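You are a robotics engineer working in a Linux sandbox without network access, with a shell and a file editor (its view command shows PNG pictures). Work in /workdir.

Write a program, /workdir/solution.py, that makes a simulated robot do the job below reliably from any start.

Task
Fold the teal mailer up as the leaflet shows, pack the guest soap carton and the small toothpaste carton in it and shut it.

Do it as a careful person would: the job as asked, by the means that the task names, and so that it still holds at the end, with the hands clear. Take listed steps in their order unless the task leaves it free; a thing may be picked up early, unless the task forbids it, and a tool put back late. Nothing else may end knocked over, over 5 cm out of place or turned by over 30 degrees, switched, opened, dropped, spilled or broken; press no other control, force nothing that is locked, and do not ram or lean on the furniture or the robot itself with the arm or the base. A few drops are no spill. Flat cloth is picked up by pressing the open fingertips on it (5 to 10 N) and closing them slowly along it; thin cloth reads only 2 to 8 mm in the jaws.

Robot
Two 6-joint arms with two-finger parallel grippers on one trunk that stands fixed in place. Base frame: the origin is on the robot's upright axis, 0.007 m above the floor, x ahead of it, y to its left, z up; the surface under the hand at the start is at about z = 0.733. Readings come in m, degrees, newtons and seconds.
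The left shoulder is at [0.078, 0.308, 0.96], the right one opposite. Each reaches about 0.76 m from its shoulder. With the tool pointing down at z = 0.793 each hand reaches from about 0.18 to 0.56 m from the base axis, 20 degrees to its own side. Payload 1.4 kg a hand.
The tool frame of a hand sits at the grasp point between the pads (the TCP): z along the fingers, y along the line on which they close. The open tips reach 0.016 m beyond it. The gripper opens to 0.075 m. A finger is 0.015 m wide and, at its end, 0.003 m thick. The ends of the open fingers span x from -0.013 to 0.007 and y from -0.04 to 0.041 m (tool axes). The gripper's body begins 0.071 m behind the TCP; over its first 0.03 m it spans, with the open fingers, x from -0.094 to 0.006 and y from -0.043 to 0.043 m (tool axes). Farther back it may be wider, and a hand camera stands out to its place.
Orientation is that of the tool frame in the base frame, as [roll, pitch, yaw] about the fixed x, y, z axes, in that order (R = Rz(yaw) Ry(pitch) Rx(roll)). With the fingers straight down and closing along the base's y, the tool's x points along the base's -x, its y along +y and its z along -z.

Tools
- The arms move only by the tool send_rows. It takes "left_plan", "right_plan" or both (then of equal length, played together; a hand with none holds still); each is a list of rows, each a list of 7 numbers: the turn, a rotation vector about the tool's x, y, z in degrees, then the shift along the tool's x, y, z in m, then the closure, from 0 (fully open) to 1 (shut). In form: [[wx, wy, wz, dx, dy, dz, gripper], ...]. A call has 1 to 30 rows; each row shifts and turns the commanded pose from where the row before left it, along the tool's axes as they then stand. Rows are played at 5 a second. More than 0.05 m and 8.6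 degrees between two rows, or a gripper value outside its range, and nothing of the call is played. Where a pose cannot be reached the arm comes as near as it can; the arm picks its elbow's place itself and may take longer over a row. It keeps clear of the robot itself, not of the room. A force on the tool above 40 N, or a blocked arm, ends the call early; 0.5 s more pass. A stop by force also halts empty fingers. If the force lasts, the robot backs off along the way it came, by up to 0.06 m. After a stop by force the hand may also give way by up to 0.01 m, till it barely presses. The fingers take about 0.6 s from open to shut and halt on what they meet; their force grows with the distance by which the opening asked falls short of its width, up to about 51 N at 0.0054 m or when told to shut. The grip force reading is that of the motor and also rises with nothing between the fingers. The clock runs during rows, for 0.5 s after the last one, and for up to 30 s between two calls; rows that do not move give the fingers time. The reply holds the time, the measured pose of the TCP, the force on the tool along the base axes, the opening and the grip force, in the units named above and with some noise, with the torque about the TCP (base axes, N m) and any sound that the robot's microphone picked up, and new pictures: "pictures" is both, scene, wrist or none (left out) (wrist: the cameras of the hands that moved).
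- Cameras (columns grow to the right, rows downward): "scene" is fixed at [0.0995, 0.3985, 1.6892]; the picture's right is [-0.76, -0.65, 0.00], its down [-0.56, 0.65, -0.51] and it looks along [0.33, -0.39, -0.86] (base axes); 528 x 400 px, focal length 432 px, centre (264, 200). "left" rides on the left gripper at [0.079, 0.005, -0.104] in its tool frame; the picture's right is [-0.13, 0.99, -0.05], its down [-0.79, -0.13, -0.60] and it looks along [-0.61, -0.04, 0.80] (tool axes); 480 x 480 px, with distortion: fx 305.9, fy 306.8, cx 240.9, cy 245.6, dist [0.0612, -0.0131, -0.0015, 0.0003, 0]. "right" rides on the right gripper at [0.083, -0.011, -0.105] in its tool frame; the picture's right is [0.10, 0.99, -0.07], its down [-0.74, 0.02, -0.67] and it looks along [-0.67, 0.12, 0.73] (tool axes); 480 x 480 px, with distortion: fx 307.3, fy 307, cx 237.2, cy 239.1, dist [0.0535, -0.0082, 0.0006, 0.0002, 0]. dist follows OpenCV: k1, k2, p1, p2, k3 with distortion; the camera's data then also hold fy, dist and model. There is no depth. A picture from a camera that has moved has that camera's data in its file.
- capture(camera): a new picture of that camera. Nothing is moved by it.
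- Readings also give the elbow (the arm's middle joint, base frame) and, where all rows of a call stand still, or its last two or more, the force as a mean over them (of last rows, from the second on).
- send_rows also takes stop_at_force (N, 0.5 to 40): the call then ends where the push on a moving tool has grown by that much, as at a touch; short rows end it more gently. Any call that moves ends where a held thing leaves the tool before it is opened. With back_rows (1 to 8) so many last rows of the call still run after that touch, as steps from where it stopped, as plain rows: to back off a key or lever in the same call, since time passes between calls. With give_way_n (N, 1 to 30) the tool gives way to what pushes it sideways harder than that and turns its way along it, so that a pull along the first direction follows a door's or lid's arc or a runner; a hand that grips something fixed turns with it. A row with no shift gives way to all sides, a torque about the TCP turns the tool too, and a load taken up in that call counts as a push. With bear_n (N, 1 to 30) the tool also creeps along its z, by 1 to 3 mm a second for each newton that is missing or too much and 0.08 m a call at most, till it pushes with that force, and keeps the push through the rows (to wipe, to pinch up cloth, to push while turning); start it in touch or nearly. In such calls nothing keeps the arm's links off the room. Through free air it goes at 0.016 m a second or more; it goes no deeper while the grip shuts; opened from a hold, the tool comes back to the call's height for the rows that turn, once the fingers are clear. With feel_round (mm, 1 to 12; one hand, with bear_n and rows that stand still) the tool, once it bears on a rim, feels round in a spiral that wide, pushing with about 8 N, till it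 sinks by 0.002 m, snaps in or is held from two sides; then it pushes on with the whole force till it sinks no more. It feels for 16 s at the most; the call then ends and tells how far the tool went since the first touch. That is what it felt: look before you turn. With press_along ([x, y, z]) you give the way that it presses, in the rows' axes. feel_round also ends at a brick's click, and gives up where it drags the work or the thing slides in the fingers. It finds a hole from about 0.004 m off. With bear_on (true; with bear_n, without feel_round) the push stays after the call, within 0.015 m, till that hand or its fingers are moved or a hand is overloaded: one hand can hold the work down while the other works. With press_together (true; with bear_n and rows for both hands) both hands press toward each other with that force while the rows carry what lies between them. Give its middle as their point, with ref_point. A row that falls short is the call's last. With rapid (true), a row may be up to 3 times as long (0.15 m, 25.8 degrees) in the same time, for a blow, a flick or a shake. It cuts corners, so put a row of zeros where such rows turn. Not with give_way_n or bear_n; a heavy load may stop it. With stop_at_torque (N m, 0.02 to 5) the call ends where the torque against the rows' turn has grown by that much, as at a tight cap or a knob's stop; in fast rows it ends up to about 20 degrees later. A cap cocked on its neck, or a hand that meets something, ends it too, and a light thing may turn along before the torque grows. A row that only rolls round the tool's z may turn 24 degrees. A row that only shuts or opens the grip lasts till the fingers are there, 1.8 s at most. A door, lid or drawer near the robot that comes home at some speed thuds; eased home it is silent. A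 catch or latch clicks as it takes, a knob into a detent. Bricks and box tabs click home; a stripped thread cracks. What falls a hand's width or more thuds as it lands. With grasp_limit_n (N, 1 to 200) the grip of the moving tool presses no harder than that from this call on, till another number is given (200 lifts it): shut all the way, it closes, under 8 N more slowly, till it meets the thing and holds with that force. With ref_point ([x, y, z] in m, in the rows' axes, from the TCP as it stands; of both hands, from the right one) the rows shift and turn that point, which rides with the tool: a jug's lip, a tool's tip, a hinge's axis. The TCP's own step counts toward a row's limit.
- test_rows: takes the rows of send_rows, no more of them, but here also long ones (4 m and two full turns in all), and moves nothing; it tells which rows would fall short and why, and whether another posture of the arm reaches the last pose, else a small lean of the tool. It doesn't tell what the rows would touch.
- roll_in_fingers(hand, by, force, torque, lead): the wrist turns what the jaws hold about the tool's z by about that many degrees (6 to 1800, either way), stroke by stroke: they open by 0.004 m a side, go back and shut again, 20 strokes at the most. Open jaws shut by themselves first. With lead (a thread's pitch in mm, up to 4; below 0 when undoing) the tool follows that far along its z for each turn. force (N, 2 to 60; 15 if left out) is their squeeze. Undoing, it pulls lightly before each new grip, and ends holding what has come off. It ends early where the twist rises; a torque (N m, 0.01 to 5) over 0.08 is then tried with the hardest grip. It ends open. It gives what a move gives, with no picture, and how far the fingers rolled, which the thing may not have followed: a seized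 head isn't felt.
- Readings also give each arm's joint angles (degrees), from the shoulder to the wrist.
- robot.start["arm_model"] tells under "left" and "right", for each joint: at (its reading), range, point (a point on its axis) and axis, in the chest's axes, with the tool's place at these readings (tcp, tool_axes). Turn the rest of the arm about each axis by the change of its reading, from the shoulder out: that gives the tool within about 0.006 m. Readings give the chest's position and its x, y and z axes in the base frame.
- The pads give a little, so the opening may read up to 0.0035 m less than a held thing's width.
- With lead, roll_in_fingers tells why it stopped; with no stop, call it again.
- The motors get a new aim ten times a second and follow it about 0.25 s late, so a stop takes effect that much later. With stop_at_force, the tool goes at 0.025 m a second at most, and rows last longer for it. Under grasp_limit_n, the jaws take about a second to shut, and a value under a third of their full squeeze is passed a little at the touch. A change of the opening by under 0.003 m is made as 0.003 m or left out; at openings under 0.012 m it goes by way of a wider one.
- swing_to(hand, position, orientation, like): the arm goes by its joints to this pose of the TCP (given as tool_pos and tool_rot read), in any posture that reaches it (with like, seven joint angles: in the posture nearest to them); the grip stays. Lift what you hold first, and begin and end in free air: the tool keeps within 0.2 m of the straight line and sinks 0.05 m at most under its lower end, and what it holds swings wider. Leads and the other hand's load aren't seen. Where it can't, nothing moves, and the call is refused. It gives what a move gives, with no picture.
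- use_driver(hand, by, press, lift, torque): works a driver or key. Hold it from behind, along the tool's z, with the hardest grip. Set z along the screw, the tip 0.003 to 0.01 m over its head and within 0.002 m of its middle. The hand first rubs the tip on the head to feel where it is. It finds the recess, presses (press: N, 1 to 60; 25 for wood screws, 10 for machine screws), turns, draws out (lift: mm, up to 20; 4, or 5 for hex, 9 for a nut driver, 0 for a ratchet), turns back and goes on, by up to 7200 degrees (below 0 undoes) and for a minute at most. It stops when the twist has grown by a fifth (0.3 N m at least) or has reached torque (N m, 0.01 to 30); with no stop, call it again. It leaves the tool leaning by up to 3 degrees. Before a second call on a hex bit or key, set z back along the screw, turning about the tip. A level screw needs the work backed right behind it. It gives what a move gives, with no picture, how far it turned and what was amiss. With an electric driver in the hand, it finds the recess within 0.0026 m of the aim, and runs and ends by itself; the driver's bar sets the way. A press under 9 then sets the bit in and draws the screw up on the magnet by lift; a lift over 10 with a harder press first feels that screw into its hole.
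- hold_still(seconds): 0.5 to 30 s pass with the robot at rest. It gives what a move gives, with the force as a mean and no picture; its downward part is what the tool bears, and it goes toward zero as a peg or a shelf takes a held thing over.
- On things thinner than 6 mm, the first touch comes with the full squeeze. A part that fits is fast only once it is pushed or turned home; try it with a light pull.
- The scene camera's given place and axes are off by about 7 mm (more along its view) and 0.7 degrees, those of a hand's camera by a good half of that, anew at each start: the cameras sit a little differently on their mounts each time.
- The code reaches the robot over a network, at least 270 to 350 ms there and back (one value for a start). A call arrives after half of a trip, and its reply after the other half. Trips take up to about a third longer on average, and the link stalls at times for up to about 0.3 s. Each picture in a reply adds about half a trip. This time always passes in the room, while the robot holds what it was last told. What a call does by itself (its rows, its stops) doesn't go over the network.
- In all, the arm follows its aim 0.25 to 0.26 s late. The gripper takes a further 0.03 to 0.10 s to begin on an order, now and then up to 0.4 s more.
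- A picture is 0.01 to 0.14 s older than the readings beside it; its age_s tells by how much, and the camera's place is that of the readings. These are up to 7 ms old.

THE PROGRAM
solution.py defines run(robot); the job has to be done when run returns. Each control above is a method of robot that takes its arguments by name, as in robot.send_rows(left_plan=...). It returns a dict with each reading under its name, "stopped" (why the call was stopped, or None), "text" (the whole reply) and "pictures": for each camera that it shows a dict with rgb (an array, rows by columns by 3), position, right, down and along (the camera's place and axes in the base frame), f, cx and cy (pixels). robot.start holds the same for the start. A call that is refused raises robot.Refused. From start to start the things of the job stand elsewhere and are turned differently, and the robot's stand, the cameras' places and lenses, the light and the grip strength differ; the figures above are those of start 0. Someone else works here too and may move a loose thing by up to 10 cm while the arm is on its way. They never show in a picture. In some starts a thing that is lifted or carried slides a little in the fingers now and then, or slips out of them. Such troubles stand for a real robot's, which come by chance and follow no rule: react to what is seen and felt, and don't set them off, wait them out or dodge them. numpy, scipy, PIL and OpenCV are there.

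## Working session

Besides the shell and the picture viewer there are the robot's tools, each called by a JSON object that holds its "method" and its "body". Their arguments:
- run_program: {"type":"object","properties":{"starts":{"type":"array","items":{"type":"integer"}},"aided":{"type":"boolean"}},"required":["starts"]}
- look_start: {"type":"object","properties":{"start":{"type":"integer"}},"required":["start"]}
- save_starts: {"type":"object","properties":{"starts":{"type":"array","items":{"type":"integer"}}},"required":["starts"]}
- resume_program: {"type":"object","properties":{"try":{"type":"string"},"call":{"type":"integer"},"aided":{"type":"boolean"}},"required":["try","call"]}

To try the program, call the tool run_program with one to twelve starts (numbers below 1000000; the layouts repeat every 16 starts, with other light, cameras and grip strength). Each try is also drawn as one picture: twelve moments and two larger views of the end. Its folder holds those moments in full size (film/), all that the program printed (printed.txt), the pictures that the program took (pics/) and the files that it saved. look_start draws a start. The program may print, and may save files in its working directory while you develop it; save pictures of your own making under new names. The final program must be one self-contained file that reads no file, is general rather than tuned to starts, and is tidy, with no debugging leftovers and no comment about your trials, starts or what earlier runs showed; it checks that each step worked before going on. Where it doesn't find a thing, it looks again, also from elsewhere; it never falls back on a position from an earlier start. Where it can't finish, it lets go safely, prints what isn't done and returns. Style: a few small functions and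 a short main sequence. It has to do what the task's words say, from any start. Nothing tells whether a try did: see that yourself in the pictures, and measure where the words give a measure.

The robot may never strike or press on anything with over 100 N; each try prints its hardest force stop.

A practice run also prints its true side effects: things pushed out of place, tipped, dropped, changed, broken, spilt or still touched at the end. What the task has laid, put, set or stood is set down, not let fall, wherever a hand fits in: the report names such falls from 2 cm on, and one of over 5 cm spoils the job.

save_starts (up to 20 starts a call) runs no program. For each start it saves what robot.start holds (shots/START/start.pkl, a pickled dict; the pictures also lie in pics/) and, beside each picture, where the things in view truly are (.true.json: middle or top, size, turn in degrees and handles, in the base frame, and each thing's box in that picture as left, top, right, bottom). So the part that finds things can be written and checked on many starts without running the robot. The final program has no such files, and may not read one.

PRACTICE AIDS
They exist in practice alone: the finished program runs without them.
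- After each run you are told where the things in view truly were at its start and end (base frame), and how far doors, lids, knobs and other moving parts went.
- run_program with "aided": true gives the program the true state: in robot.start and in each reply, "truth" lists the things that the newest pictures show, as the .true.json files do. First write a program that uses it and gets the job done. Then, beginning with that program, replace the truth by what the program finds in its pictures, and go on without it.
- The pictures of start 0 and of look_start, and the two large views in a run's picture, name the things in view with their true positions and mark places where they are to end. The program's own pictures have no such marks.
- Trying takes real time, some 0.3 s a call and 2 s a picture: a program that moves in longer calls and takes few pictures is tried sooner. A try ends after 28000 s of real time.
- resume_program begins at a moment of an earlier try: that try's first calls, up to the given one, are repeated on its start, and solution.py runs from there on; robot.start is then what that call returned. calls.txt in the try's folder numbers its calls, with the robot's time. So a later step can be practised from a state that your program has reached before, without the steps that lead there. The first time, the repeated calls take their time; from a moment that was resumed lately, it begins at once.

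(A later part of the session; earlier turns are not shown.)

```bash
cd /workdir && ls && cat src/a_motion.py
```

```text
bot0.py
cal13.pkl
crop.py
dry.py
e0.py
e1.py
e2.py
e3.py
e4.py
e5.py
geo.py
kin.py
kin0.py
lib0.py
mk.sh
model.py
mont.py
pics
plot.py
rect.py
runs
shots
solution.py
src
start0
t1.py
t10.py
t2.py
t3.py
t4.py
t5.py
t6.py
t7.py
t7b.py
t8.py
t9.py
v
"""Fold the teal mailer, pack the soap and the toothpaste, and shut the lid.

Lengths are in mm and angles in degrees. A pose is a 4 x 4 matrix; a hand's pose is that of its fingertips.
The box frame sits in the middle of the mailer's floor: x to its right wall, y to its back wall, z up.
"""
from collections import namedtuple

import cv2
import numpy as np
from scipy.ndimage import map_coordinates
from scipy.optimize import least_squares
from scipy.spatial.transform import Rotation

HANDS = ('left', 'right')
SIGN = {'left': -1, 'right': 1}


class Trouble(Exception):
    """A step could not be done."""


# ---------------------------------------------------------------- geometry

def unit(v):
    v = np.asarray(v, float)
    return v / np.maximum(np.linalg.norm(v, axis=-1, keepdims=True), 1e-9)


def cos(a):
    return np.cos(np.radians(a))


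def sin(a):
    return np.sin(np.radians(a))


def turn(rotvec):
    return cv2.Rodrigues(np.radians(np.asarray(rotvec, float)))[0]


def rotvec(rot):
    return Rotation.from_matrix(rot).as_rotvec(degrees=True)


def pose(pos=(0, 0, 0), rot=np.eye(3)):
    T = np.eye(4)
    T[:3, :3], T[:3, 3] = rot, pos
    return T


def inverse(T):
    return pose(-T[:3, 3] @ T[:3, :3], T[:3, :3].T)


def apply(T, points):
    return np.asarray(points, float) @ T[:3, :3].T + T[:3, 3]


def about(point, rot):
    return pose(point - rot @ point, rot)


def blend(A, B, t):
    return pose(A[:3, 3] + t * (B - A)[:3, 3], A[:3, :3] @ turn(t * rotvec(A[:3, :3].T @ B[:3, :3])))


def aim(heading, lean=0, roll=0):
    """Fingers down, then leaned to point toward the heading. With no roll the camera looks that way too."""
    return turn([0, 0, heading]) @ turn([0, 180 - lean, 0]) @ turn([0, 0, roll])


# ---------------------------------------------------------------- arm kinematics

UPPER_ARM, FOREARM, ELBOW_BEND, WRIST_LINK = 264, 252.24, 13.76, 74
WRIST_TO_TIP, TIP_TO_TCP = np.array([45, 0, 182.3]), pose([-1, 0, -16])
JOINT_FRICTION = np.array([.5, 1.25, .8, .7, .8, .7])
JOINT_STIFFNESS = np.array([80, 80, 80, 10, 10, 10])
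FULL_OPEN = 75


def shoulder(hand):
    return np.array([60, -300 * SIGN[hand], 960])


def forward(hand, q):
    slopes = np.array([q[1], q[1] + q[2] - ELBOW_BEND, q[1] + q[2] + q[3]])
    links = np.array([UPPER_ARM, FOREARM, WRIST_LINK])
    out, up = 20 + links @ sin(slopes), links @ cos(slopes)
    rot = turn([0, 0, q[0]]) @ turn([0, slopes[2], 0]) @ turn([q[4], 0, 0]) @ turn([0, 0, q[5]])
    return pose(shoulder(hand) + [out * cos(q[0]), out * sin(q[0]), up] + rot @ WRIST_TO_TIP, rot)


def joints(hand, T):
    """The joint angles for a pose, and about how many degrees are left to the nearest limit."""
    wrist = T[:3, 3] - T[:3, :3] @ WRIST_TO_TIP - shoulder(hand)
    yaw = np.arctan2(wrist[1], wrist[0])
    M = turn([0, 0, -np.degrees(yaw)]) @ T[:3, :3]
    pitch = np.arctan2(M[0, 2], M[2, 2]) % (2 * np.pi)
    out, up = np.hypot(*wrist[:2]) - 20 - WRIST_LINK * np.sin(pitch), wrist[2] - WRIST_LINK * np.cos(pitch)
    span = np.hypot(out, up)
    bend = np.arccos(np.clip((span ** 2 - UPPER_ARM ** 2 - FOREARM ** 2) / (2 * UPPER_ARM * FOREARM), -1, 1))
    lift = np.arctan2(out, up) - np.arctan2(FOREARM * np.sin(bend), UPPER_ARM + FOREARM * np.cos(bend))
    elbow = bend + np.radians(ELBOW_BEND)
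    q = np.degrees([yaw, lift, elbow, pitch - lift - elbow, -np.arcsin(np.clip(M[1, 2], -1, 1)),
                    np.arctan2(M[1, 0], M[1, 1])])
    return q, min((UPPER_ARM + FOREARM - span) / 2, *(np.array([140, 118, 175, 88, 88, 118]) - abs(q)))


def levers(hand, q):
    """How far the tips go for each joint's turn, in m a radian."""
    return np.array([(forward(hand, q + d) - forward(hand, q - d))[:3, 3] for d in np.eye(6)]) / np.radians(2000)


Stop = namedtuple('Stop', 'pose force gap speed', defaults=(np.zeros(3), None, None))


class Arms:
    """Both arms: paths of the fingertips, with the joints' offsets and friction made up for."""

    def __init__(self, robot):
        self.robot, self.reply = robot, robot.start
        self.offset = {h: np.zeros(6) for h in HANDS}
        self.command = {h: self.reading(h) for h in HANDS}
        self.goal = dict(self.command)
        self.gap = {h: FULL_OPEN for h in HANDS}
        self.lead = {h: np.zeros(6) for h in HANDS}
        self.force = {h: np.zeros(3) for h in HANDS}

    def reading(self, hand):
        rot = Rotation.from_euler('xyz', self.reply[hand + '_tool_rot'], degrees=True).as_matrix()
        return pose(np.array(self.reply[hand + '_tool_pos']) * 1000, rot) @ inverse(TIP_TO_TCP)

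    def where(self, hand):
        return forward(hand, joints(hand, self.reading(hand))[0] + self.offset[hand])

    def width(self, hand):
        return self.reply[hand + '_gripper_width'] * 1000

    def swing(self, hand, T):
        """Set the command outright to a pose given as the motors read it."""
        tcp = T @ TIP_TO_TCP
        angles = Rotation.from_matrix(tcp[:3, :3]).as_euler('xyz', degrees=True)
        self.reply = self.robot.swing_to(hand=hand, position=(tcp[:3, 3] / 1000).tolist(), orientation=angles.tolist())
        self.command[hand], self.lead[hand], self.force[hand] = T, np.zeros(6), np.zeros(3)
        self.goal[hand] = forward(hand, joints(hand, T)[0] + self.offset[hand])

    def row(self, hand, T, force, gap):
        """The row that takes the hand on to a pose: each joint's command leads by its friction and its load."""
        q, room = joints(hand, T)
        if room < 2:
            raise Trouble(f'the {hand} hand cannot reach {T[:3, 3].round()} {q.round()}')
        self.lead[hand] = np.clip(self.lead[hand] + (q - joints(hand, self.goal[hand])[0]) / .1, -1, 1)
        load = np.degrees(levers(hand, q) @ force / JOINT_STIFFNESS) if force.any() else 0
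        command = forward(hand, q - self.offset[hand] + self.lead[hand] * JOINT_FRICTION + load)
        step = inverse(self.command[hand] @ TIP_TO_TCP) @ command @ TIP_TO_TCP
        self.goal[hand], self.command[hand], self.force[hand], self.gap[hand] = T, command, force, gap
        return [*rotvec(step[:3, :3]).tolist(), *(step[:3, 3] / 1000).tolist(), float(1 - gap / FULL_OPEN)]

    def play(self, rows, **options):
        for i in range(0, len(next(iter(rows.values()))), 30):
            plans = {h + '_plan': r[i:i + 30] for h, r in rows.items()}
            self.reply = self.robot.send_rows(pictures='none', **plans, **options)
            if self.reply['stopped'] or 'short' in self.reply['text']:
                raise Trouble(f"a move ended early: {self.reply['stopped']}")

    def move(self, paths, speed=100, rest=1, **options):
        """Lead the hands through their lists of stops together, at so many mm a second."""
        rows = {h: [] for h in paths}
        for i in range(max(map(len, paths.values()))):
            legs = {h: (Stop(self.goal[h], self.force[h], self.gap[h]), p[min(i, len(p) - 1)]) for h, p in paths.items()}
            n = max(max(np.linalg.norm((b.pose - a.pose)[:3, 3]) * 5 / (b.speed or speed),
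                        np.linalg.norm(rotvec(a.pose[:3, :3].T @ b.pose[:3, :3])) / 4 + np.linalg.norm(b.force - a.force) / 3, 1)
                    for a, b in legs.values())
            for t in np.linspace(0, 1, int(np.ceil(n)) + 1)[1:]:
                for h, (a, b) in legs.items():
                    gap = a.gap if b.gap is None else a.gap + t * (b.gap - a.gap)
                    rows[h].append(self.row(h, blend(a.pose, b.pose, t), a.force + t * (b.force - a.force), gap))
        self.play({h: r + [[0.] * 6 + r[-1][6:]] * rest for h, r in rows.items()}, **options)
```

```bash
cd /workdir && cat src/b_vision.py src/c_job.py
```

```text
# ---------------------------------------------------------------- the mailer's shape

Panel = namedtuple('Panel', 'parent hinge axis outline')
HALF_BOARD = 1.5


def mirrored(points):
    return [(-x, y) for x, y in points[::-1]]


def mailer_panels():
    """The panels of the flat blank. Names that end in + lie on its right, those in - on its left."""
    panels = {}
    for name, parent, y, half in [
            ('floor', None, 0, [(93, -56.6), (93, 56.6)]),
            ('front', 'floor', -56.6, [(3.5, -109.7), (7.8, -113.5), (9, -118), (89.7, -118), (89.7, -56.6)]),
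            ('back', 'floor', 56.6, [(89.7, 56.6), (89.7, 119.9)]),
            ('lid', 'back', 119.9, [(82.3, 119.9), (82.3, 229.5)]),
            ('flap', 'lid', 229.5, [(78, 229.5), (77, 267), (74, 277), (67, 284), (57, 286.5)])]:
        panels[name] = Panel(parent, np.array([0, y, 0]), np.array([np.sign(y), 0, 0]), half + mirrored(half))
    for side, sign, flip in ('+', 1, list), ('-', -1, mirrored):
        for name, parent, x, outline in [
                ('outer', 'floor', 93, [(93, -58), (156.3, -58), (156.3, 58), (93, 58)]),
                ('top', 'outer' + side, 156.3, [(156.3, -53.5), (163, -53.5), (163, 53.5), (156.3, 53.5)]),
                ('inner', 'top' + side, 163, [(163, -53.5), (225, -50.5), (225, 50.5), (163, 53.5)]),
                ('front ear', 'front', 89.7,
                 [(89.7, -117), (119, -115), (143.5, -99), (143.5, -63), (140, -60), (89.7, -60)]),
                ('back ear', 'back', 89.7, [(89.7, 60), (140, 60), (143.5, 63), (143.5, 99), (119, 115), (89.7, 117)]),
                ('wing', 'lid', 82.3,
                 [(82.3, 123), (96, 125), (110, 134), (124, 149), (137, 170), (137, 204), (82.3, 223)])]:
            panels[name + side] = Panel(parent, np.array([sign * x, 0, 0]), np.array([0, -sign, 0]), flip(outline))
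    return panels


PANELS = mailer_panels()
NAMES = list(PANELS)


def draw_blank():
    """Which panel lies where on the flat blank, in half millimetres round the floor's middle; -1 for none."""
    chart = np.full((1281, 1281), -1, np.int16)
    for i, panel in enumerate(PANELS.values()):
        cv2.fillPoly(chart, [np.int32(np.round(np.array(panel.outline) * 2 + 640))], i)
    return chart


BLANK = draw_blank()


def panel_at(points):
    cells = np.clip(np.round(points[..., :2] * 2 + 640), 0, 1280).astype(int)
    return BLANK[cells[..., 1], cells[..., 0]]


def rim_points():
    """Points along all the panels' edges: their panel, their place and the way out of the panel."""
    found = []
    for i, panel in enumerate(PANELS.values()):
        corners = np.c_[panel.outline, np.zeros(len(panel.outline))]
        for a, b in zip(corners, np.roll(corners, -1, 0)):
            n = int(np.linalg.norm(b - a) / 5)
            found += [(i, a + (b - a) * (k + .5) / n, unit(np.cross(b - a, [0, 0, 1]))) for k in range(n)]
    return map(np.array, zip(*found))


RIM_PANEL, RIM, RIM_OUT = rim_points()
RIM_CUT = panel_at(RIM + RIM_OUT * 1.2) < 0


def panel_poses(box, angles):
    """For each panel, the pose that takes it from the flat blank to its place."""
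    poses = [box]
    for panel, angle in zip(list(PANELS.values())[1:], angles):
        poses.append(poses[NAMES.index(panel.parent)] @ about(panel.hinge, turn(panel.axis * angle)))
    return np.array(poses)


def place(poses, points):
    return np.einsum('nij,nj->ni', poses[:, :3, :3], points) + poses[:, :3, 3]


def first_hit(poses, eye, points, skip):
    """At what share of the way from the eye to each point the first panel other than skip is met."""
    nearest = np.full(len(points), np.inf)
    for i, T in enumerate(poses):
        start, ends = apply(inverse(T), eye), apply(inverse(T), points)
        share = start[2] / (start[2] - ends[:, 2] + 1e-9)
        met = (share > 0) & (skip != i) & (panel_at(start + (ends - start) * share[:, None]) == i)
        nearest[met] = np.minimum(nearest, share)[met]
    return nearest


# ---------------------------------------------------------------- pictures

def arm_balls(hand, T, gap):
    """Balls (x, y, z, radius) that cover a hand and its arm."""
    balls = [(80, 0, -123, 19), (45, 0, -125, 9), (15, 0, -127, 9), (-45, 0, -135, 38), (-45, 0, -180, 40)]
    for side in 1, -1:
        balls += [(x, side * (gap / 2 + y), z, r) for x, y, z, r in
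                  [(0, 2, -4, 7), (-4, 3, -15, 12), (-11, 6, -32, 19), (-12, 12, -58, 24), (-52, 8, -62, 26)]]
        balls += [(-15, side * 24, -92, 28), (-72, side * 24, -90, 28)]
    q = joints(hand, T)[0]
    out, up = np.array([cos(q[0]), sin(q[0]), 0]), np.array([0, 0, 1])
    elbow = shoulder(hand) + (20 + UPPER_ARM * sin(q[1])) * out + UPPER_ARM * cos(q[1]) * up
    wrist = pose(apply(T, -WRIST_TO_TIP), turn([0, 0, q[0]]) @ turn([0, q[1:4].sum(), 0]))
    links = [apply(wrist, [-65, 0, 0]), *np.linspace(apply(wrist, [0, 0, -WRIST_LINK]), elbow + 40 * up, 6),
             *np.linspace(elbow, shoulder(hand), 6)]
    balls = np.array(balls)
    return np.r_[np.c_[apply(T, balls[:, :3]), balls[:, 3]], np.c_[links, np.full(len(links), 46)]]


class View:
    """A picture with its lens and its camera's pose."""

    def __init__(self, name, picture):
        self.name, self.lens, self.rgb = name, picture, picture['rgb'].astype(np.float32)
        axes = Rotation.from_matrix(np.c_[picture['right'], picture['down'], picture['along']]).as_matrix()
        self.camera = pose(np.array(picture['position']) * 1000, axes)
        red, self.green, _ = cv2.split(cv2.GaussianBlur(self.rgb, (0, 0), .7))
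        self.tint = self.green - red
        self.teal = self.tint > .3 * self.green + 4

    def pixels(self, points, camera=None):
        local = apply(inverse(self.camera if camera is None else camera), points)
        x, y = np.moveaxis(np.clip(local[..., :2] / np.maximum(local[..., 2:], 1e-3), -1.2, 1.2), -1, 0)
        k1, k2, p1, p2, _ = self.lens.get('dist', np.zeros(5))
        r = x * x + y * y
        gain = 1 + k1 * r + k2 * r * r
        x, y = x * gain + 2 * p1 * x * y + p2 * (r + 2 * x * x), y * gain + p1 * (r + 2 * y * y) + 2 * p2 * x * y
        f = self.lens['f']
        return np.stack([self.lens['cx'] + f * x, self.lens['cy'] + self.lens.get('fy', f) * y], -1)

    def shows(self, pixels, margin=4):
        return ((pixels > margin) & (pixels < np.array(self.tint.shape[::-1]) - 1 - margin)).all(-1)


def sample(image, pixels):
    return map_coordinates(image, [pixels[..., 1], pixels[..., 0]], np.float32, order=1, mode='nearest')


def teal_edges(view, pixels, normals, reach):
    """How far along each normal the nearest edge from teal to something else lies; inf where there is none."""
    steps = np.arange(-np.ceil(np.max(reach)) - 3, np.ceil(np.max(reach)) + 3.1, .25)
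    line = pixels[:, None] + normals[:, None] * steps[:, None]
    tint, teal = sample(view.tint, line), sample(view.teal, line) > .5
    drop = (tint[:, :-8] - tint[:, 8:])[:, 7:-7]
    peak = (drop[:, 1:-1] >= drop[:, :-2]) & (drop[:, 1:-1] > drop[:, 2:])
    edge = peak & teal[:, 2:-22] & (drop[:, 1:-1] > .3 * tint[:, 2:-22] + 2)
    edge &= (np.reshape(reach, (-1, 1)) < 9) | ~teal[:, 24:]
    away = np.where(edge, steps[12:-12], np.inf)
    away = away[np.arange(len(away)), abs(away).argmin(1)]
    return np.where(abs(away) <= reach, away, np.inf)


def camera_mount(view, tips, gap):
    """The camera's pose on its hand, corrected by where the picture shows the fingertips."""
    points, along = [], []
    for side in 1, -1:
        corners = np.array([(-24.8, 0, -23), (-6.5, 0, 0), (5, 0, 0), (5, 2.7, 0), (5.3, 6.6, -23)])
        corners = (corners + [0, gap / 2, 0]) * [1, side, 1]
        for a, b, n in zip(corners, corners[1:], (6, 2, 3, 8)):
            points += list(np.linspace(a, b, n + 2)[1:-1])
            along += [(b - a) * side / 100] * n
    points, given, shift = np.array(points), inverse(tips) @ view.camera, np.zeros(3)
    for reach in 20, 14, 8, 4, 3:
        pixels = view.pixels(points + shift, given)
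        normals = unit(view.pixels(points + shift + along, given) - pixels) @ [[0, -1], [1, 0]]
        steps = np.arange(-reach - 1, reach + 1.1, .25)
        grey = sample(view.green, pixels[:, None] + normals[:, None] * steps[:, None])
        seen = pixels + normals * steps[4:-4][(grey[:, 8:] - grey[:, :-8]).argmax(1), None]
        shift = least_squares(lambda s: np.r_[((view.pixels(points + s, given) - seen) * normals).sum(1), s / 4],
                              shift, loss='cauchy', f_scale=max(.7, reach / 4)).x
    return pose(-shift) @ given


def find_blank(view, height):
    """Match the flat blank with the teal on the table. Gives x, y, heading and the share of it that is seen."""
    x, y = np.meshgrid(np.arange(-200, 1100, 5), np.arange(-800, 800, 5))
    pixels = view.pixels(np.stack([x, y, np.full(x.shape, height)], -1))
    teal = sample(view.teal, pixels) * view.shows(pixels)
    shape, best = np.float32(BLANK[::10, ::10] >= 0), (0, 0, 0, 0)
    for heading in range(-270, 90, 3):
        turned = cv2.warpAffine(shape, cv2.getRotationMatrix2D((64, 64), -heading, 1), shape.shape)
        _, score, _, (i, j) = cv2.minMaxLoc(cv2.matchTemplate(teal, turned, cv2.TM_CCORR))
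        best = max(best, (score / shape.sum(), x[j + 64, i + 64], y[j + 64, i + 64], heading))
    return best


class Tracker:
    """A Kalman filter over the mailer's pose and creases and the errors of the arms and of the scene camera."""

    BOX, CREASES, SCENE = slice(0, 6), slice(6, 22), slice(22, 28)
    ZERO, PLAY = {'left': slice(28, 34), 'right': slice(34, 40)}, {'left': slice(40, 46), 'right': slice(46, 52)}
    PLAY_SIZE = np.array([.15, .2, .2, .4, .4, .4])

    def __init__(self, arms):
        self.arms = arms
        self.x = np.r_[400, 0, 740, np.zeros(49)]
        self.cov = np.diag(np.r_[12, 12, 8, .01, .01, 3, np.full(16, .05), [.7] * 3, 6, 6, 10,
                                 np.full(12, 1.6), self.PLAY_SIZE, self.PLAY_SIZE] ** 2)
        self.mount = {}

    @staticmethod
    def box_of(x):
        return pose(x[:3], turn([0, 0, x[5]]) @ turn([x[3], x[4], 0]))

    @property
    def box(self):
        return self.box_of(self.x)

    def angle(self, name):
        return self.x[5 + NAMES.index(name)]

    def reset(self, index, value, doubt):
        self.cov[index], self.cov[:, index] = 0, 0
        index = np.arange(len(self.x))[index]
        self.x[index], self.cov[index, index] = value, np.square(doubt)

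    def expect(self, name, angle, doubt):
        self.reset(5 + NAMES.index(name), angle, doubt)

    def loosen(self, shift, swivel, creases=0):
        """Allow for the mailer having slid, and its folded creases having moved."""
        doubt = np.r_[shift, shift, 0, 0, 0, swivel, creases * (self.x[self.CREASES] > 3), np.zeros(30)]
        self.cov += np.diag(doubt ** 2)

    def shoot(self, name):
        arms = self.arms
        view = View(name, arms.robot.capture(camera=name)['pictures'][name])
        view.given = view.camera
        view.joints = {h: joints(h, arms.reading(h))[0] for h in HANDS}
        view.gaps = {h: arms.width(h) for h in HANDS}
        if name in HANDS and name not in self.mount:
            self.mount[name] = camera_mount(view, arms.reading(name), arms.width(name))
        view.camera = self.camera_of(view, self.x)
        return view

    def hand_of(self, view, hand, x):
        return forward(hand, view.joints[hand] + x[self.ZERO[hand]] + x[self.PLAY[hand]])

    def camera_of(self, view, x):
        if view.name == 'scene':
            return view.given @ pose(x[self.SCENE][3:], turn(x[self.SCENE][:3]))
        return self.hand_of(view, view.name, x) @ self.mount[view.name]

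    def unhidden(self, view, points):
        """Which points no arm hides."""
        balls = np.vstack([arm_balls(h, self.hand_of(view, h, self.x), view.gaps[h])[3 * (h == view.name):] for h in HANDS])
        eye = view.camera[:3, 3]
        rays, centres = points - eye, balls[:, :3] - eye
        share = np.clip(rays @ centres.T / (rays ** 2).sum(1)[:, None], 0, 1)
        return (np.linalg.norm(rays[:, None] * share[..., None] - centres, axis=-1) > balls[:, 3]).all(1)

    def edges(self, view, x):
        """The rim points that should show as edges: their numbers, places on the blank, pixels and normals."""
        view.camera, poses = self.camera_of(view, x), panel_poses(self.box_of(x), x[self.CREASES])
        eye, own = view.camera[:3, 3], poses[RIM_PANEL]
        to_eye = unit(np.einsum('nji,nj->ni', own[:, :3, :3], eye - place(own, RIM)))
        flat = RIM + np.sign(to_eye) * [0, 0, HALF_BOARD]
        points, cut_shows = place(own, flat), (to_eye * RIM_OUT).sum(1)
        pixels, scale = view.pixels(points), view.lens['f'] / np.linalg.norm(points - eye, axis=1)
        along = unit(view.pixels(place(own, flat + np.cross([0, 0, 1], RIM_OUT))) - pixels)
        normals = along @ [[0, 1], [-1, 0]] * np.sign(to_eye[:, 2:])
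        beside = np.c_[normals, np.zeros(len(RIM))] @ view.camera[:3, :3].T * (2 + 2 / scale)[:, None]
        keep = view.shows(pixels) & self.unhidden(view, points) & (abs(to_eye[:, 2]) * scale > .12)
        keep &= np.minimum(first_hit(poses, eye, points, RIM_PANEL), first_hit(poses, eye, points - beside, RIM_PANEL)) > .995
        keep &= np.isinf(first_hit(poses, eye, points + beside, RIM_PANEL)) | RIM_CUT & (cut_shows * scale > .3)
        return np.flatnonzero(keep), flat[keep], pixels[keep], normals[keep]

    def support(self, views, x, name=None):
        """How many of the edge points, of one panel or of all, the pictures confirm, and how many they should."""
        found = due = 0
        for view in views:
            index, _, pixels, normals = self.edges(view, x)
            own = np.full(len(index), True) if name is None else RIM_PANEL[index] == NAMES.index(name)
            found += np.isfinite(teal_edges(view, pixels[own], normals[own], 2)).sum()
            due += own.sum()
        return found, due

    def fit(self, views):
        """Match the edges over and over, each time in a narrower band."""
        x, prior = self.x.copy(), np.linalg.inv(self.cov)
        for band in 3, 2, 1.3, .8, .5, .3, .15, 0, 0:
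            found = [self.edges(view, x) for view in views]

            def across(state):
                poses = panel_poses(self.box_of(state), state[self.CREASES])
                return np.concatenate([(v.pixels(place(poses[RIM_PANEL[i]], flat), self.camera_of(v, state)) * n).sum(1)
                                       for v, (i, flat, _, n) in zip(views, found)])

            slopes = (np.array([across(x + d) for d in np.eye(len(x)) / 100]) - across(x)).T * 100
            doubt = np.sqrt((slopes @ self.cov * slopes).sum(1))
            reach = 3 + band * np.minimum(doubt, 16)
            parts = np.split(reach, np.cumsum([len(f[0]) for f in found]))
            away = np.concatenate([teal_edges(v, f[2], f[3], r) for v, f, r in zip(views, found, parts) if len(r)] + [[]])
            seen = np.isfinite(away)
            slopes, away, scale, step = slopes[seen], away[seen], reach[seen] / 4, np.zeros(len(x))
            for _ in range(4):
                weights = .25 / (scale ** 2 + (away - slopes @ step) ** 2) * np.maximum(scale, 1)
                information = prior + slopes.T * weights @ slopes
                step = np.linalg.solve(information, slopes.T @ (weights * away) + prior @ (self.x - x))
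            x += step
        return x, np.linalg.inv(information)

    def look(self, *cameras):
        for hand in set(cameras) & set(HANDS):
            self.reset(self.PLAY[hand], 0, self.PLAY_SIZE * (1 + np.linalg.norm(self.arms.force[hand]) / 10))
        views = [self.shoot(name) for name in cameras]
        self.x, self.cov = self.fit(views)
        for hand in HANDS:
            if not self.arms.force[hand].any():
                self.arms.offset[hand] = self.x[self.ZERO[hand]] + self.x[self.PLAY[hand]]
        return views


# ---------------------------------------------------------------- the job

OTHER = {'left': 'right', 'right': 'left'}
UP = np.array([0, 0, 1.])
BENCH = turn([0, 0, -90])


def blade(hand, lean):
    """Pointing across from the hand's own side, one finger over the other, the camera toward the robot."""
    return aim(90 + 90 * SIGN[hand], lean, 90 * SIGN[hand])


def fork(hand, lean):
    """Pointing across from the hand's own side, the fingers side by side, the camera under the hand."""
    return aim(90 + 90 * SIGN[hand], lean)


class Job:
    def __init__(self, robot):
        self.arms = Arms(robot)
        self.eyes = Tracker(self.arms)

    @property
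    def frame(self):
        """The box frame, turned by quarters so that x points to the robot's right."""
        return self.eyes.box @ pose(rot=turn([0, 0, -90 * round(self.eyes.x[5] / 90 + 1)]))

    def at(self, point, rot, force=(0, 0, 0), gap=None, speed=None):
        frame = self.frame
        return Stop(frame @ pose(point, rot), frame[:3, :3] @ force, gap, speed)

    def survey(self):
        for hand in HANDS:
            self.arms.swing(hand, self.arms.reading(hand))
        self.arms.move({h: [Stop(pose([330, -400 * SIGN[h], 930], aim(0)))] for h in HANDS}, speed=200, rest=2)
        share, *self.eyes.x[[0, 1, 5]] = find_blank(self.eyes.shoot('scene'), self.eyes.x[2])
        self.eyes.look('scene')
        middle = pose(np.clip(self.eyes.x[:3], [380, -70, 0], [420, 70, 1000]), BENCH)
        for out, ahead, height, heading, lean, roll in (190, -50, 160, 20, 0, 0), (170, 0, 90, 70, 20, 0), (150, -20, 70, 90, 30, 80):
            self.arms.move({h: [Stop(middle @ pose([out * s, ahead, height], aim(90 + heading * s, lean, roll * s)))]
                            for h, s in SIGN.items()}, speed=150, rest=2)
            self.eyes.look(*HANDS)

    def press(self, hand, point, rot, force, gap):
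        return [self.at(point + 25 * UP, rot, gap=gap), self.at(point - 2 * UP, rot, speed=40), self.at(point, rot, -force * UP)]
```

```bash
cd /workdir && cat src/dev.py dry.py mk.sh e4.py e5.py
```

```text
# ======== development harness
import pickle, os, glob, time, traceback
np.set_printoptions(precision=1, suppress=True, linewidth=200)
SHORT={'front wall':'front','back wall':'back','lid':'lid','tuck flap':'flap'}
for s_,S_ in(('right','R'),('left','L')):
    for a_,b_ in(('outer wall','outer'),('wall top','top'),('inner wall','inner'),('front ear','fear'),('back ear','bear'),('lid wing','wing')): SHORT[f'{s_} {a_}']=b_+S_
class Spy:
    def __init__(s,robot,n=0):
        s.r=robot; s.start=robot.start; s.Refused=robot.Refused; s.n=n; s.last=robot.start
    def __getattr__(s,name):
        if name.startswith('__'): raise AttributeError(name)
        def f(**kw):
            s.n+=1
            r=getattr(s.r,name)(**kw)
            if name!='test_rows':
                s.last=r
                ex=[l for l in r['text'].split('\n') if l and not l.startswith(('clock','left_','left j','right_','right j','chest','pictures','taken'))]
                if ex or r.get('stopped'): print(f'   [{s.n}] TEXT',ex,r.get('stopped'))
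            return r
        return f
def things(spy): return {t['name']:t for t in spy.last.get('truth',[])}
def true_angles(spy): return {SHORT[n[12:]]:t['now'] for n,t in things(spy).items() if 'now' in t}
def true_box(spy):
    T=things(spy); m=T.get('teal mailer')
    A=[];W=[]
    if m: A.append((0,0));W.append(m['centre'])
    for n,p in(('front wall',(0,-56.6)),('back wall',(0,56.6)),('right outer wall',(93,0)),('left outer wall',(-93,0))):
        t=T.get('teal mailer '+n)
        if t:
            A.append(p);W.append(t['pivot'])
    if len(A)<2: return m and pose(np.array(m['centre'])*1000,turn([0,0,m['yaw']]))
    A=np.array(A)@[1,1j]; z=np.mean(W,0)[2]*1000; W=np.array(W)@[1000,1000j,0]
    r=np.vdot(A-A.mean(),W-W.mean())+(1e4*np.exp(1j*np.radians(m['yaw'])) if m else 0); r/=abs(r); c=W.mean()-r*A.mean()
    return pose([c.real,c.imag,z],turn([0,0,np.degrees(np.angle(r))]))
def show(arms,B,tag,pics=('scene',),hands=HANDS):
    spy=arms.robot
    for c in pics:
        r=spy.capture(camera=c); im=r['pictures'][c]['rgb']
        cv2.imwrite(f'{spy.n:04d}_{tag}_{c}.jpg',(im if c=='scene' else im[::-1,::-1])[...,::-1])
    m=things(spy).get('teal mailer',{})
    print(f'[{spy.n}]',tag,*[f"{h[0]} {apply(inverse(B),arms.where(h)[:3,3])} e{(arms.where(h)-arms.goal[h])[:3,3]@B[:3,:3]} F{np.array(arms.reply[h+'_force'])@B[:3,:3]} w{arms.width(h):.1f}" for h in hands],m.get('centre'),m.get('yaw'),m.get('tilt'),' '.join(f'{k}={v:.0f}' for k,v in sorted(true_angles(spy).items()) if abs(v)>.5))
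def felt(arms,h):
    q=joints(h,arms.reading(h))[0]; d=joints(h,arms.command[h])[0]-q-arms.lead[h]*JOINT_FRICTION
    w=1/(JOINT_FRICTION*JOINT_STIFFNESS)
    return np.linalg.lstsq(levers(h,q)*w[:,None],np.radians(d)*JOINT_STIFFNESS*w,rcond=None)[0]
def balls(h,T,gap=75):
    q=joints(h,T)[0]; d=np.array([cos(q[0]),sin(q[0]),0]); k=[shoulder(h)+20*d]
    for L,a in zip((UPPER_ARM,FOREARM,WRIST_LINK),(q[1],q[1]+q[2]-ELBOW_BEND,q[1]+q[2]+q[3])): k.append(k[-1]+L*(sin(a)*d+[0,0,cos(a)]))
    W=pose(k[3],turn([0,0,q[0]])@turn([0,q[1:4].sum(),0])); g=gap/2
    H=np.array([(80,0,-123,17),(40,0,-125,6),(10,0,-127,6),(-45,0,-135,32),(-45,0,-180,34)]+[(x,s*y,z,r) for s in(1,-1) for x,y,z,r in[(-5,g+3,-15,8),(-14,g+5,-38,13),(-10,g+3,-60,15),(-55,g+3,-65,15),(-15,20,-92,23),(-72,20,-88,23)]])
    out=[(*apply(W,p[:3]),p[3]) for p in[(-65,0,0,44),(0,0,-74,42)]]+[(*(k[1]+(k[2]-k[1])*t+[0,0,40*(1-t)]),50) for t in np.linspace(0,.8,6)]
    return np.r_[np.c_[apply(T,H[:,:3]),H[:,3]],out]
BALL='cam stalk stalk body wrist'.split()+2*'tip fing fing2 fback base baseb'.split()+['motor','j4']+['fore']*6
def clearance(T,gap,table):
    b={h:balls(h,T[h],gap[h]) for h in HANDS}; L,R=b['left'],b['right']; o={}
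    d=np.linalg.norm(L[:,None,:3]-R[:,:3],axis=-1)-L[:,3,None]-R[:,3]; i,j=divmod(d.argmin(),len(R)); o['arms']=(d.min()-15,BALL[i]+'-'+BALL[j])
    for h in HANDS:
        c=b[h]; d=np.linalg.norm(np.maximum(0,[c[:,0]-168,abs(c[:,1])-380,800-c[:,2],c[:,2]-915]),axis=0)-c[:,3]; o[h[0]+'body']=(d.min()-5,BALL[d.argmin()])
        d=c[:,2]-c[:,3]-table; d[[5,11]]=99; o[h[0]+'table']=(d.min()-5,BALL[d.argmin()])
        q,room=joints(h,T[h]); o[h[0]+'reach']=(room-2,str(q.round()))
    return o
class Fake:
    Refused=KeyError
    def __init__(s,start,table):
        s.start=dict(start); s.state=dict(start); s.table=table; s.n=0; s.rows=0; s.gap={h:75 for h in HANDS}
        s.T={h:Arms(s).reading(h) for h in HANDS}; s.G=dict(s.T)
    def out(s):
        s.n+=1
        for h in HANDS:
            t=s.T[h]@TIP_TO_TCP; s.state.update({h+'_tool_pos':t[:3,3]/1000,h+'_tool_rot':Rotation.from_matrix(t[:3,:3]).as_euler('xyz',degrees=True),h+'_gripper_width':s.gap[h]/1000})
        return dict(s.state,text='',stopped=None)
    def swing_to(s,hand,position,orientation):
        s.T[hand]=pose(np.array(position)*1000,Rotation.from_euler('xyz',orientation,degrees=True).as_matrix())@inverse(TIP_TO_TCP); return s.out()
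    def send_rows(s,**k):
        w={}
        for i in range(len(k.get('left_plan') or k['right_plan'])):
            s.rows+=1
            for h in HANDS:
                if h+'_plan' in k:
                    r=np.array(k[h+'_plan'][i]); s.T[h]=s.T[h]@TIP_TO_TCP@pose(r[3:6]*1000,turn(r[:3]))@inverse(TIP_TO_TCP); s.gap[h]=75*(1-r[6])
                    if np.linalg.norm(r[:3])>8.6 or np.linalg.norm(r[3:6])>.05: print('ROW TOO LONG',r)
                    s.G[h]=GOALS[h].pop(0) if GOALS[h] and r[:6].any() else s.G[h]
            for n,v in [x for x in clearance(s.T,s.gap,s.table).items() if 'table' not in x[0]]+list(clearance(s.G,s.gap,s.table).items()):
                if v[0]<w.get(n,(0,))[0]: w[n]=(round(v[0]),v[1],i)
        if i<29: GOALS['left'].clear(); GOALS['right'].clear()
        if w: print(f'  !! call {s.n+1}',w)
        return s.out()
    def capture(s,**k): return s.out()
    hold_still=capture
def is_dry(arms): return isinstance(arms.robot.r,Fake)
GOALS={h:[] for h in HANDS}; _row=Arms.row
def _logged(self,hand,T,*a): GOALS[hand].append(T); return _row(self,hand,T,*a)
Arms.row=_logged
def overlay(tr,view,x=None,k=1):
    x=tr.x if x is None else x
    i,flat,px,n=tr.edges(view,x); d=teal_edges(view,px,n,2) if len(i) else []
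    im=cv2.resize(np.uint8(view.rgb),None,fx=k,fy=k,interpolation=cv2.INTER_CUBIC)
    for p,e in zip(px,d): cv2.circle(im,tuple(np.int32(np.round((p+.5)*k-.5))),1,(255,255,0) if np.isfinite(e) else (255,0,0),-1)
    return (im if view.name=='scene' else im[::-1,::-1])[...,::-1]
CFG={'pics':True}
_look=Tracker.look
def _dev_look(self,*cams,**k):
    spy=self.arms.robot
    if not isinstance(spy,Spy): return _look(self,*cams,**k)
    if is_dry(self.arms): return []
    before=(self.x.copy(),self.cov.copy())
    vs=_look(self,*cams,**k); B=true_box(spy); A=true_angles(spy)
    name=lambda n:n.replace('front ear','fear').replace('back ear','bear').replace('+','R').replace('-','L')
    ang=' '.join(f"{name(n)}={self.angle(n):.0f}/{A.get(name(n),np.nan):.0f}" for n in NAMES[1:] if abs(self.angle(n)-A.get(name(n),self.angle(n)))>3 or abs(self.angle(n)-LASTA.get(n,0))>2.5)
    LASTA.update({n:self.angle(n) for n in NAMES[1:] if name(n)+'=' in ang})
    print(f'[{spy.n}] look',*[v.name[0]+'%d/%d'%self.support([v],self.x) for v in vs],self.x[[0,1,5]].round().astype(int),'' if B is None else f'err{(self.x[:3]-B[:3,3]).round().astype(int)}',ang)
    for v in vs: cv2.imwrite(f'{spy.n:04d}_{v.name}.jpg',overlay(self,v))
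    pickle.dump((before,[(v.name,v.lens,v.joints,v.gaps) for v in vs],self.mount,dict(self.arms.force),k,A,B),open(f'look{spy.n:04d}.pkl','wb'))
    return vs
LASTA={}
Tracker.look=_dev_look
def save(job,name):
    r=job.arms.robot; job.arms.robot=None; rep=job.arms.reply; job.arms.reply=None
    pickle.dump(({k:v for k,v in vars(job).items() if k not in('arms','eyes')},vars(job.arms),{k:v for k,v in vars(job.eyes).items() if k!='arms'},r.n,LASTA),open(f'ck_{name}.pkl','wb'))
    job.arms.robot=r; job.arms.reply=rep; print(f'== checkpoint {name} call {r.n}')
def load(robot,run,name):
    a,b,c,n,l=pickle.load(open(glob.glob(f'/workdir/runs/{run:03d}_*/ck_{name}.pkl')[0],'rb'))
    job=Job(Spy(robot,n)); vars(job).update(a); vars(job.arms).update({k:v for k,v in b.items() if v is not None}); vars(job.eyes).update(c); LASTA.update(l)
    if isinstance(robot,Fake): robot.T=dict(job.arms.command); robot.G=dict(job.arms.goal); robot.gap=dict(job.arms.gap); robot.n=n-1; robot.table=job.eyes.x[2]-1.5; job.arms.reply=robot.out()
    return job
def rep(job,tag,h,off=(0,0,0)):
    arms=job.arms; F=job.frame
    if is_dry(arms): return
    B=true_box(arms.robot)
    print(arms.robot.n,tag,apply(inverse(F)@arms.where(h),off),'F',felt(arms,h)@F[:3,:3],*[f'{k}={v:.0f}' for k,v in sorted(true_angles(arms.robot).items()) if abs(v-LASTT.get(k,0))>.9],'' if B is None else (inverse(F)@B)[:3,3].round().astype(int))
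    LASTT.update({k:v for k,v in true_angles(arms.robot).items() if abs(v-LASTT.get(k,0))>.9})
LASTT={}
import sys,pickle,json,os
import solution as S
s=sys.argv[1] if len(sys.argv)>1 else '13'
d=pickle.load(open(f'shots/{s}/start.pkl','rb')); t=json.load(open(f'shots/{s}/pics/000_scene.true.json')); d['truth']=t if isinstance(t,list) else t['things']
os.makedirs('/tmp/dry',exist_ok=True); os.chdir('/tmp/dry')
f=S.Fake(d,[x for x in d['truth'] if x['name']=='teal mailer'][0]['foot_top_z'][0]*1000); S.run(f); print('rows',f.rows,'calls',f.n)
#!/bin/sh
cat src/[a-c]_*.py src/dev.py "$1" > solution.py; python3 -c "import solution"
def run(robot):
    job=Job(Spy(robot)); arms=job.arms; eyes=job.eyes; at=job.at
    job.survey(); save(job,'survey')
    R=aim(0,10)
    arms.move({'left':[at([-40,10,60],R)]+job.press('left',np.array([-40,10,0]),R,12,75),'right':[at([260,0,100],blade('right',10))]}); rep(job,'press','left')
    T=pose([400,0,eyes.x[2]],BENCH)@pose([-40,10,0],R); d=unit((T-arms.goal['left'])[:3,3])
    arms.move({'left':[Stop(arms.goal['left'],d*4-12*UP),Stop(T,d*4-12*UP)]},speed=40); rep(job,'drag','left')
    arms.move({'left':[Stop(T,-12*UP),Stop(T),Stop(pose(60*UP)@T)]})
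    eyes.x[[0,1,5]]=400,0,-90; eyes.loosen(10,4); eyes.look('left','right','scene')
    G=40; o=(0,-G/2,0)
    def F(p,lean,f=(0,0,0),v=None):
        R=blade('right',lean); return at(p+R@[0,G/2,0],R,f,G,v)
    arms.move({'left':job.press('left',np.array([40,0,0]),blade('left',35),18,0),'right':[F([231,0,20],10)]}); rep(job,'hold','left')
    eyes.loosen(3,1); eyes.look('right','scene'); save(job,'held')
    arms.move({'right':[F([230,0,-4],10,v=20)]}); rep(job,'down','right',o); eyes.look('right'); rep(job,'down','right',o)
    N=6
    arms.move({'right':[F([225,0,-4],10,[-N,0,0])]}); rep(job,'push','right',o)
    for a in(1,4,8,12,16,20,25,30,36,42):
        A=about(np.array([93,0,0]),turn([0,-a,0]))
        arms.move({'right':[F(apply(A,[223,0,0]),10-a/4,A[:3,:3]@[-N,0,min(a/6,2)])]},speed=4 if a<5 else 15); rep(job,a,'right',o)
    arms.move({'right':[F([240,0,90],10)]},speed=40); rep(job,'rel','right',o)
    save(job,'pried')
def run(robot):
    job=load(robot,24,'x'); arms=job.arms; eyes=job.eyes; at=job.at
    def Q(a,v=40,r=50): return at([156-r*-cos(a),0,r*sin(a)+4],blade('right',-15),speed=v)
    arms.move({'right':[at([190,0,100],blade('right',0)),Q(130,80,120),Q(130)]})
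    a0=130
    for a,w in((75,3),(130,0),(45,3),(130,0),(20,3),(130,0),(0,3),(130,3)):
        arms.move({'right':[Q(b) for b in np.linspace(a0,a,9)[1:]]},rest=w*5); a0=a; rep(job,a,'right')
```

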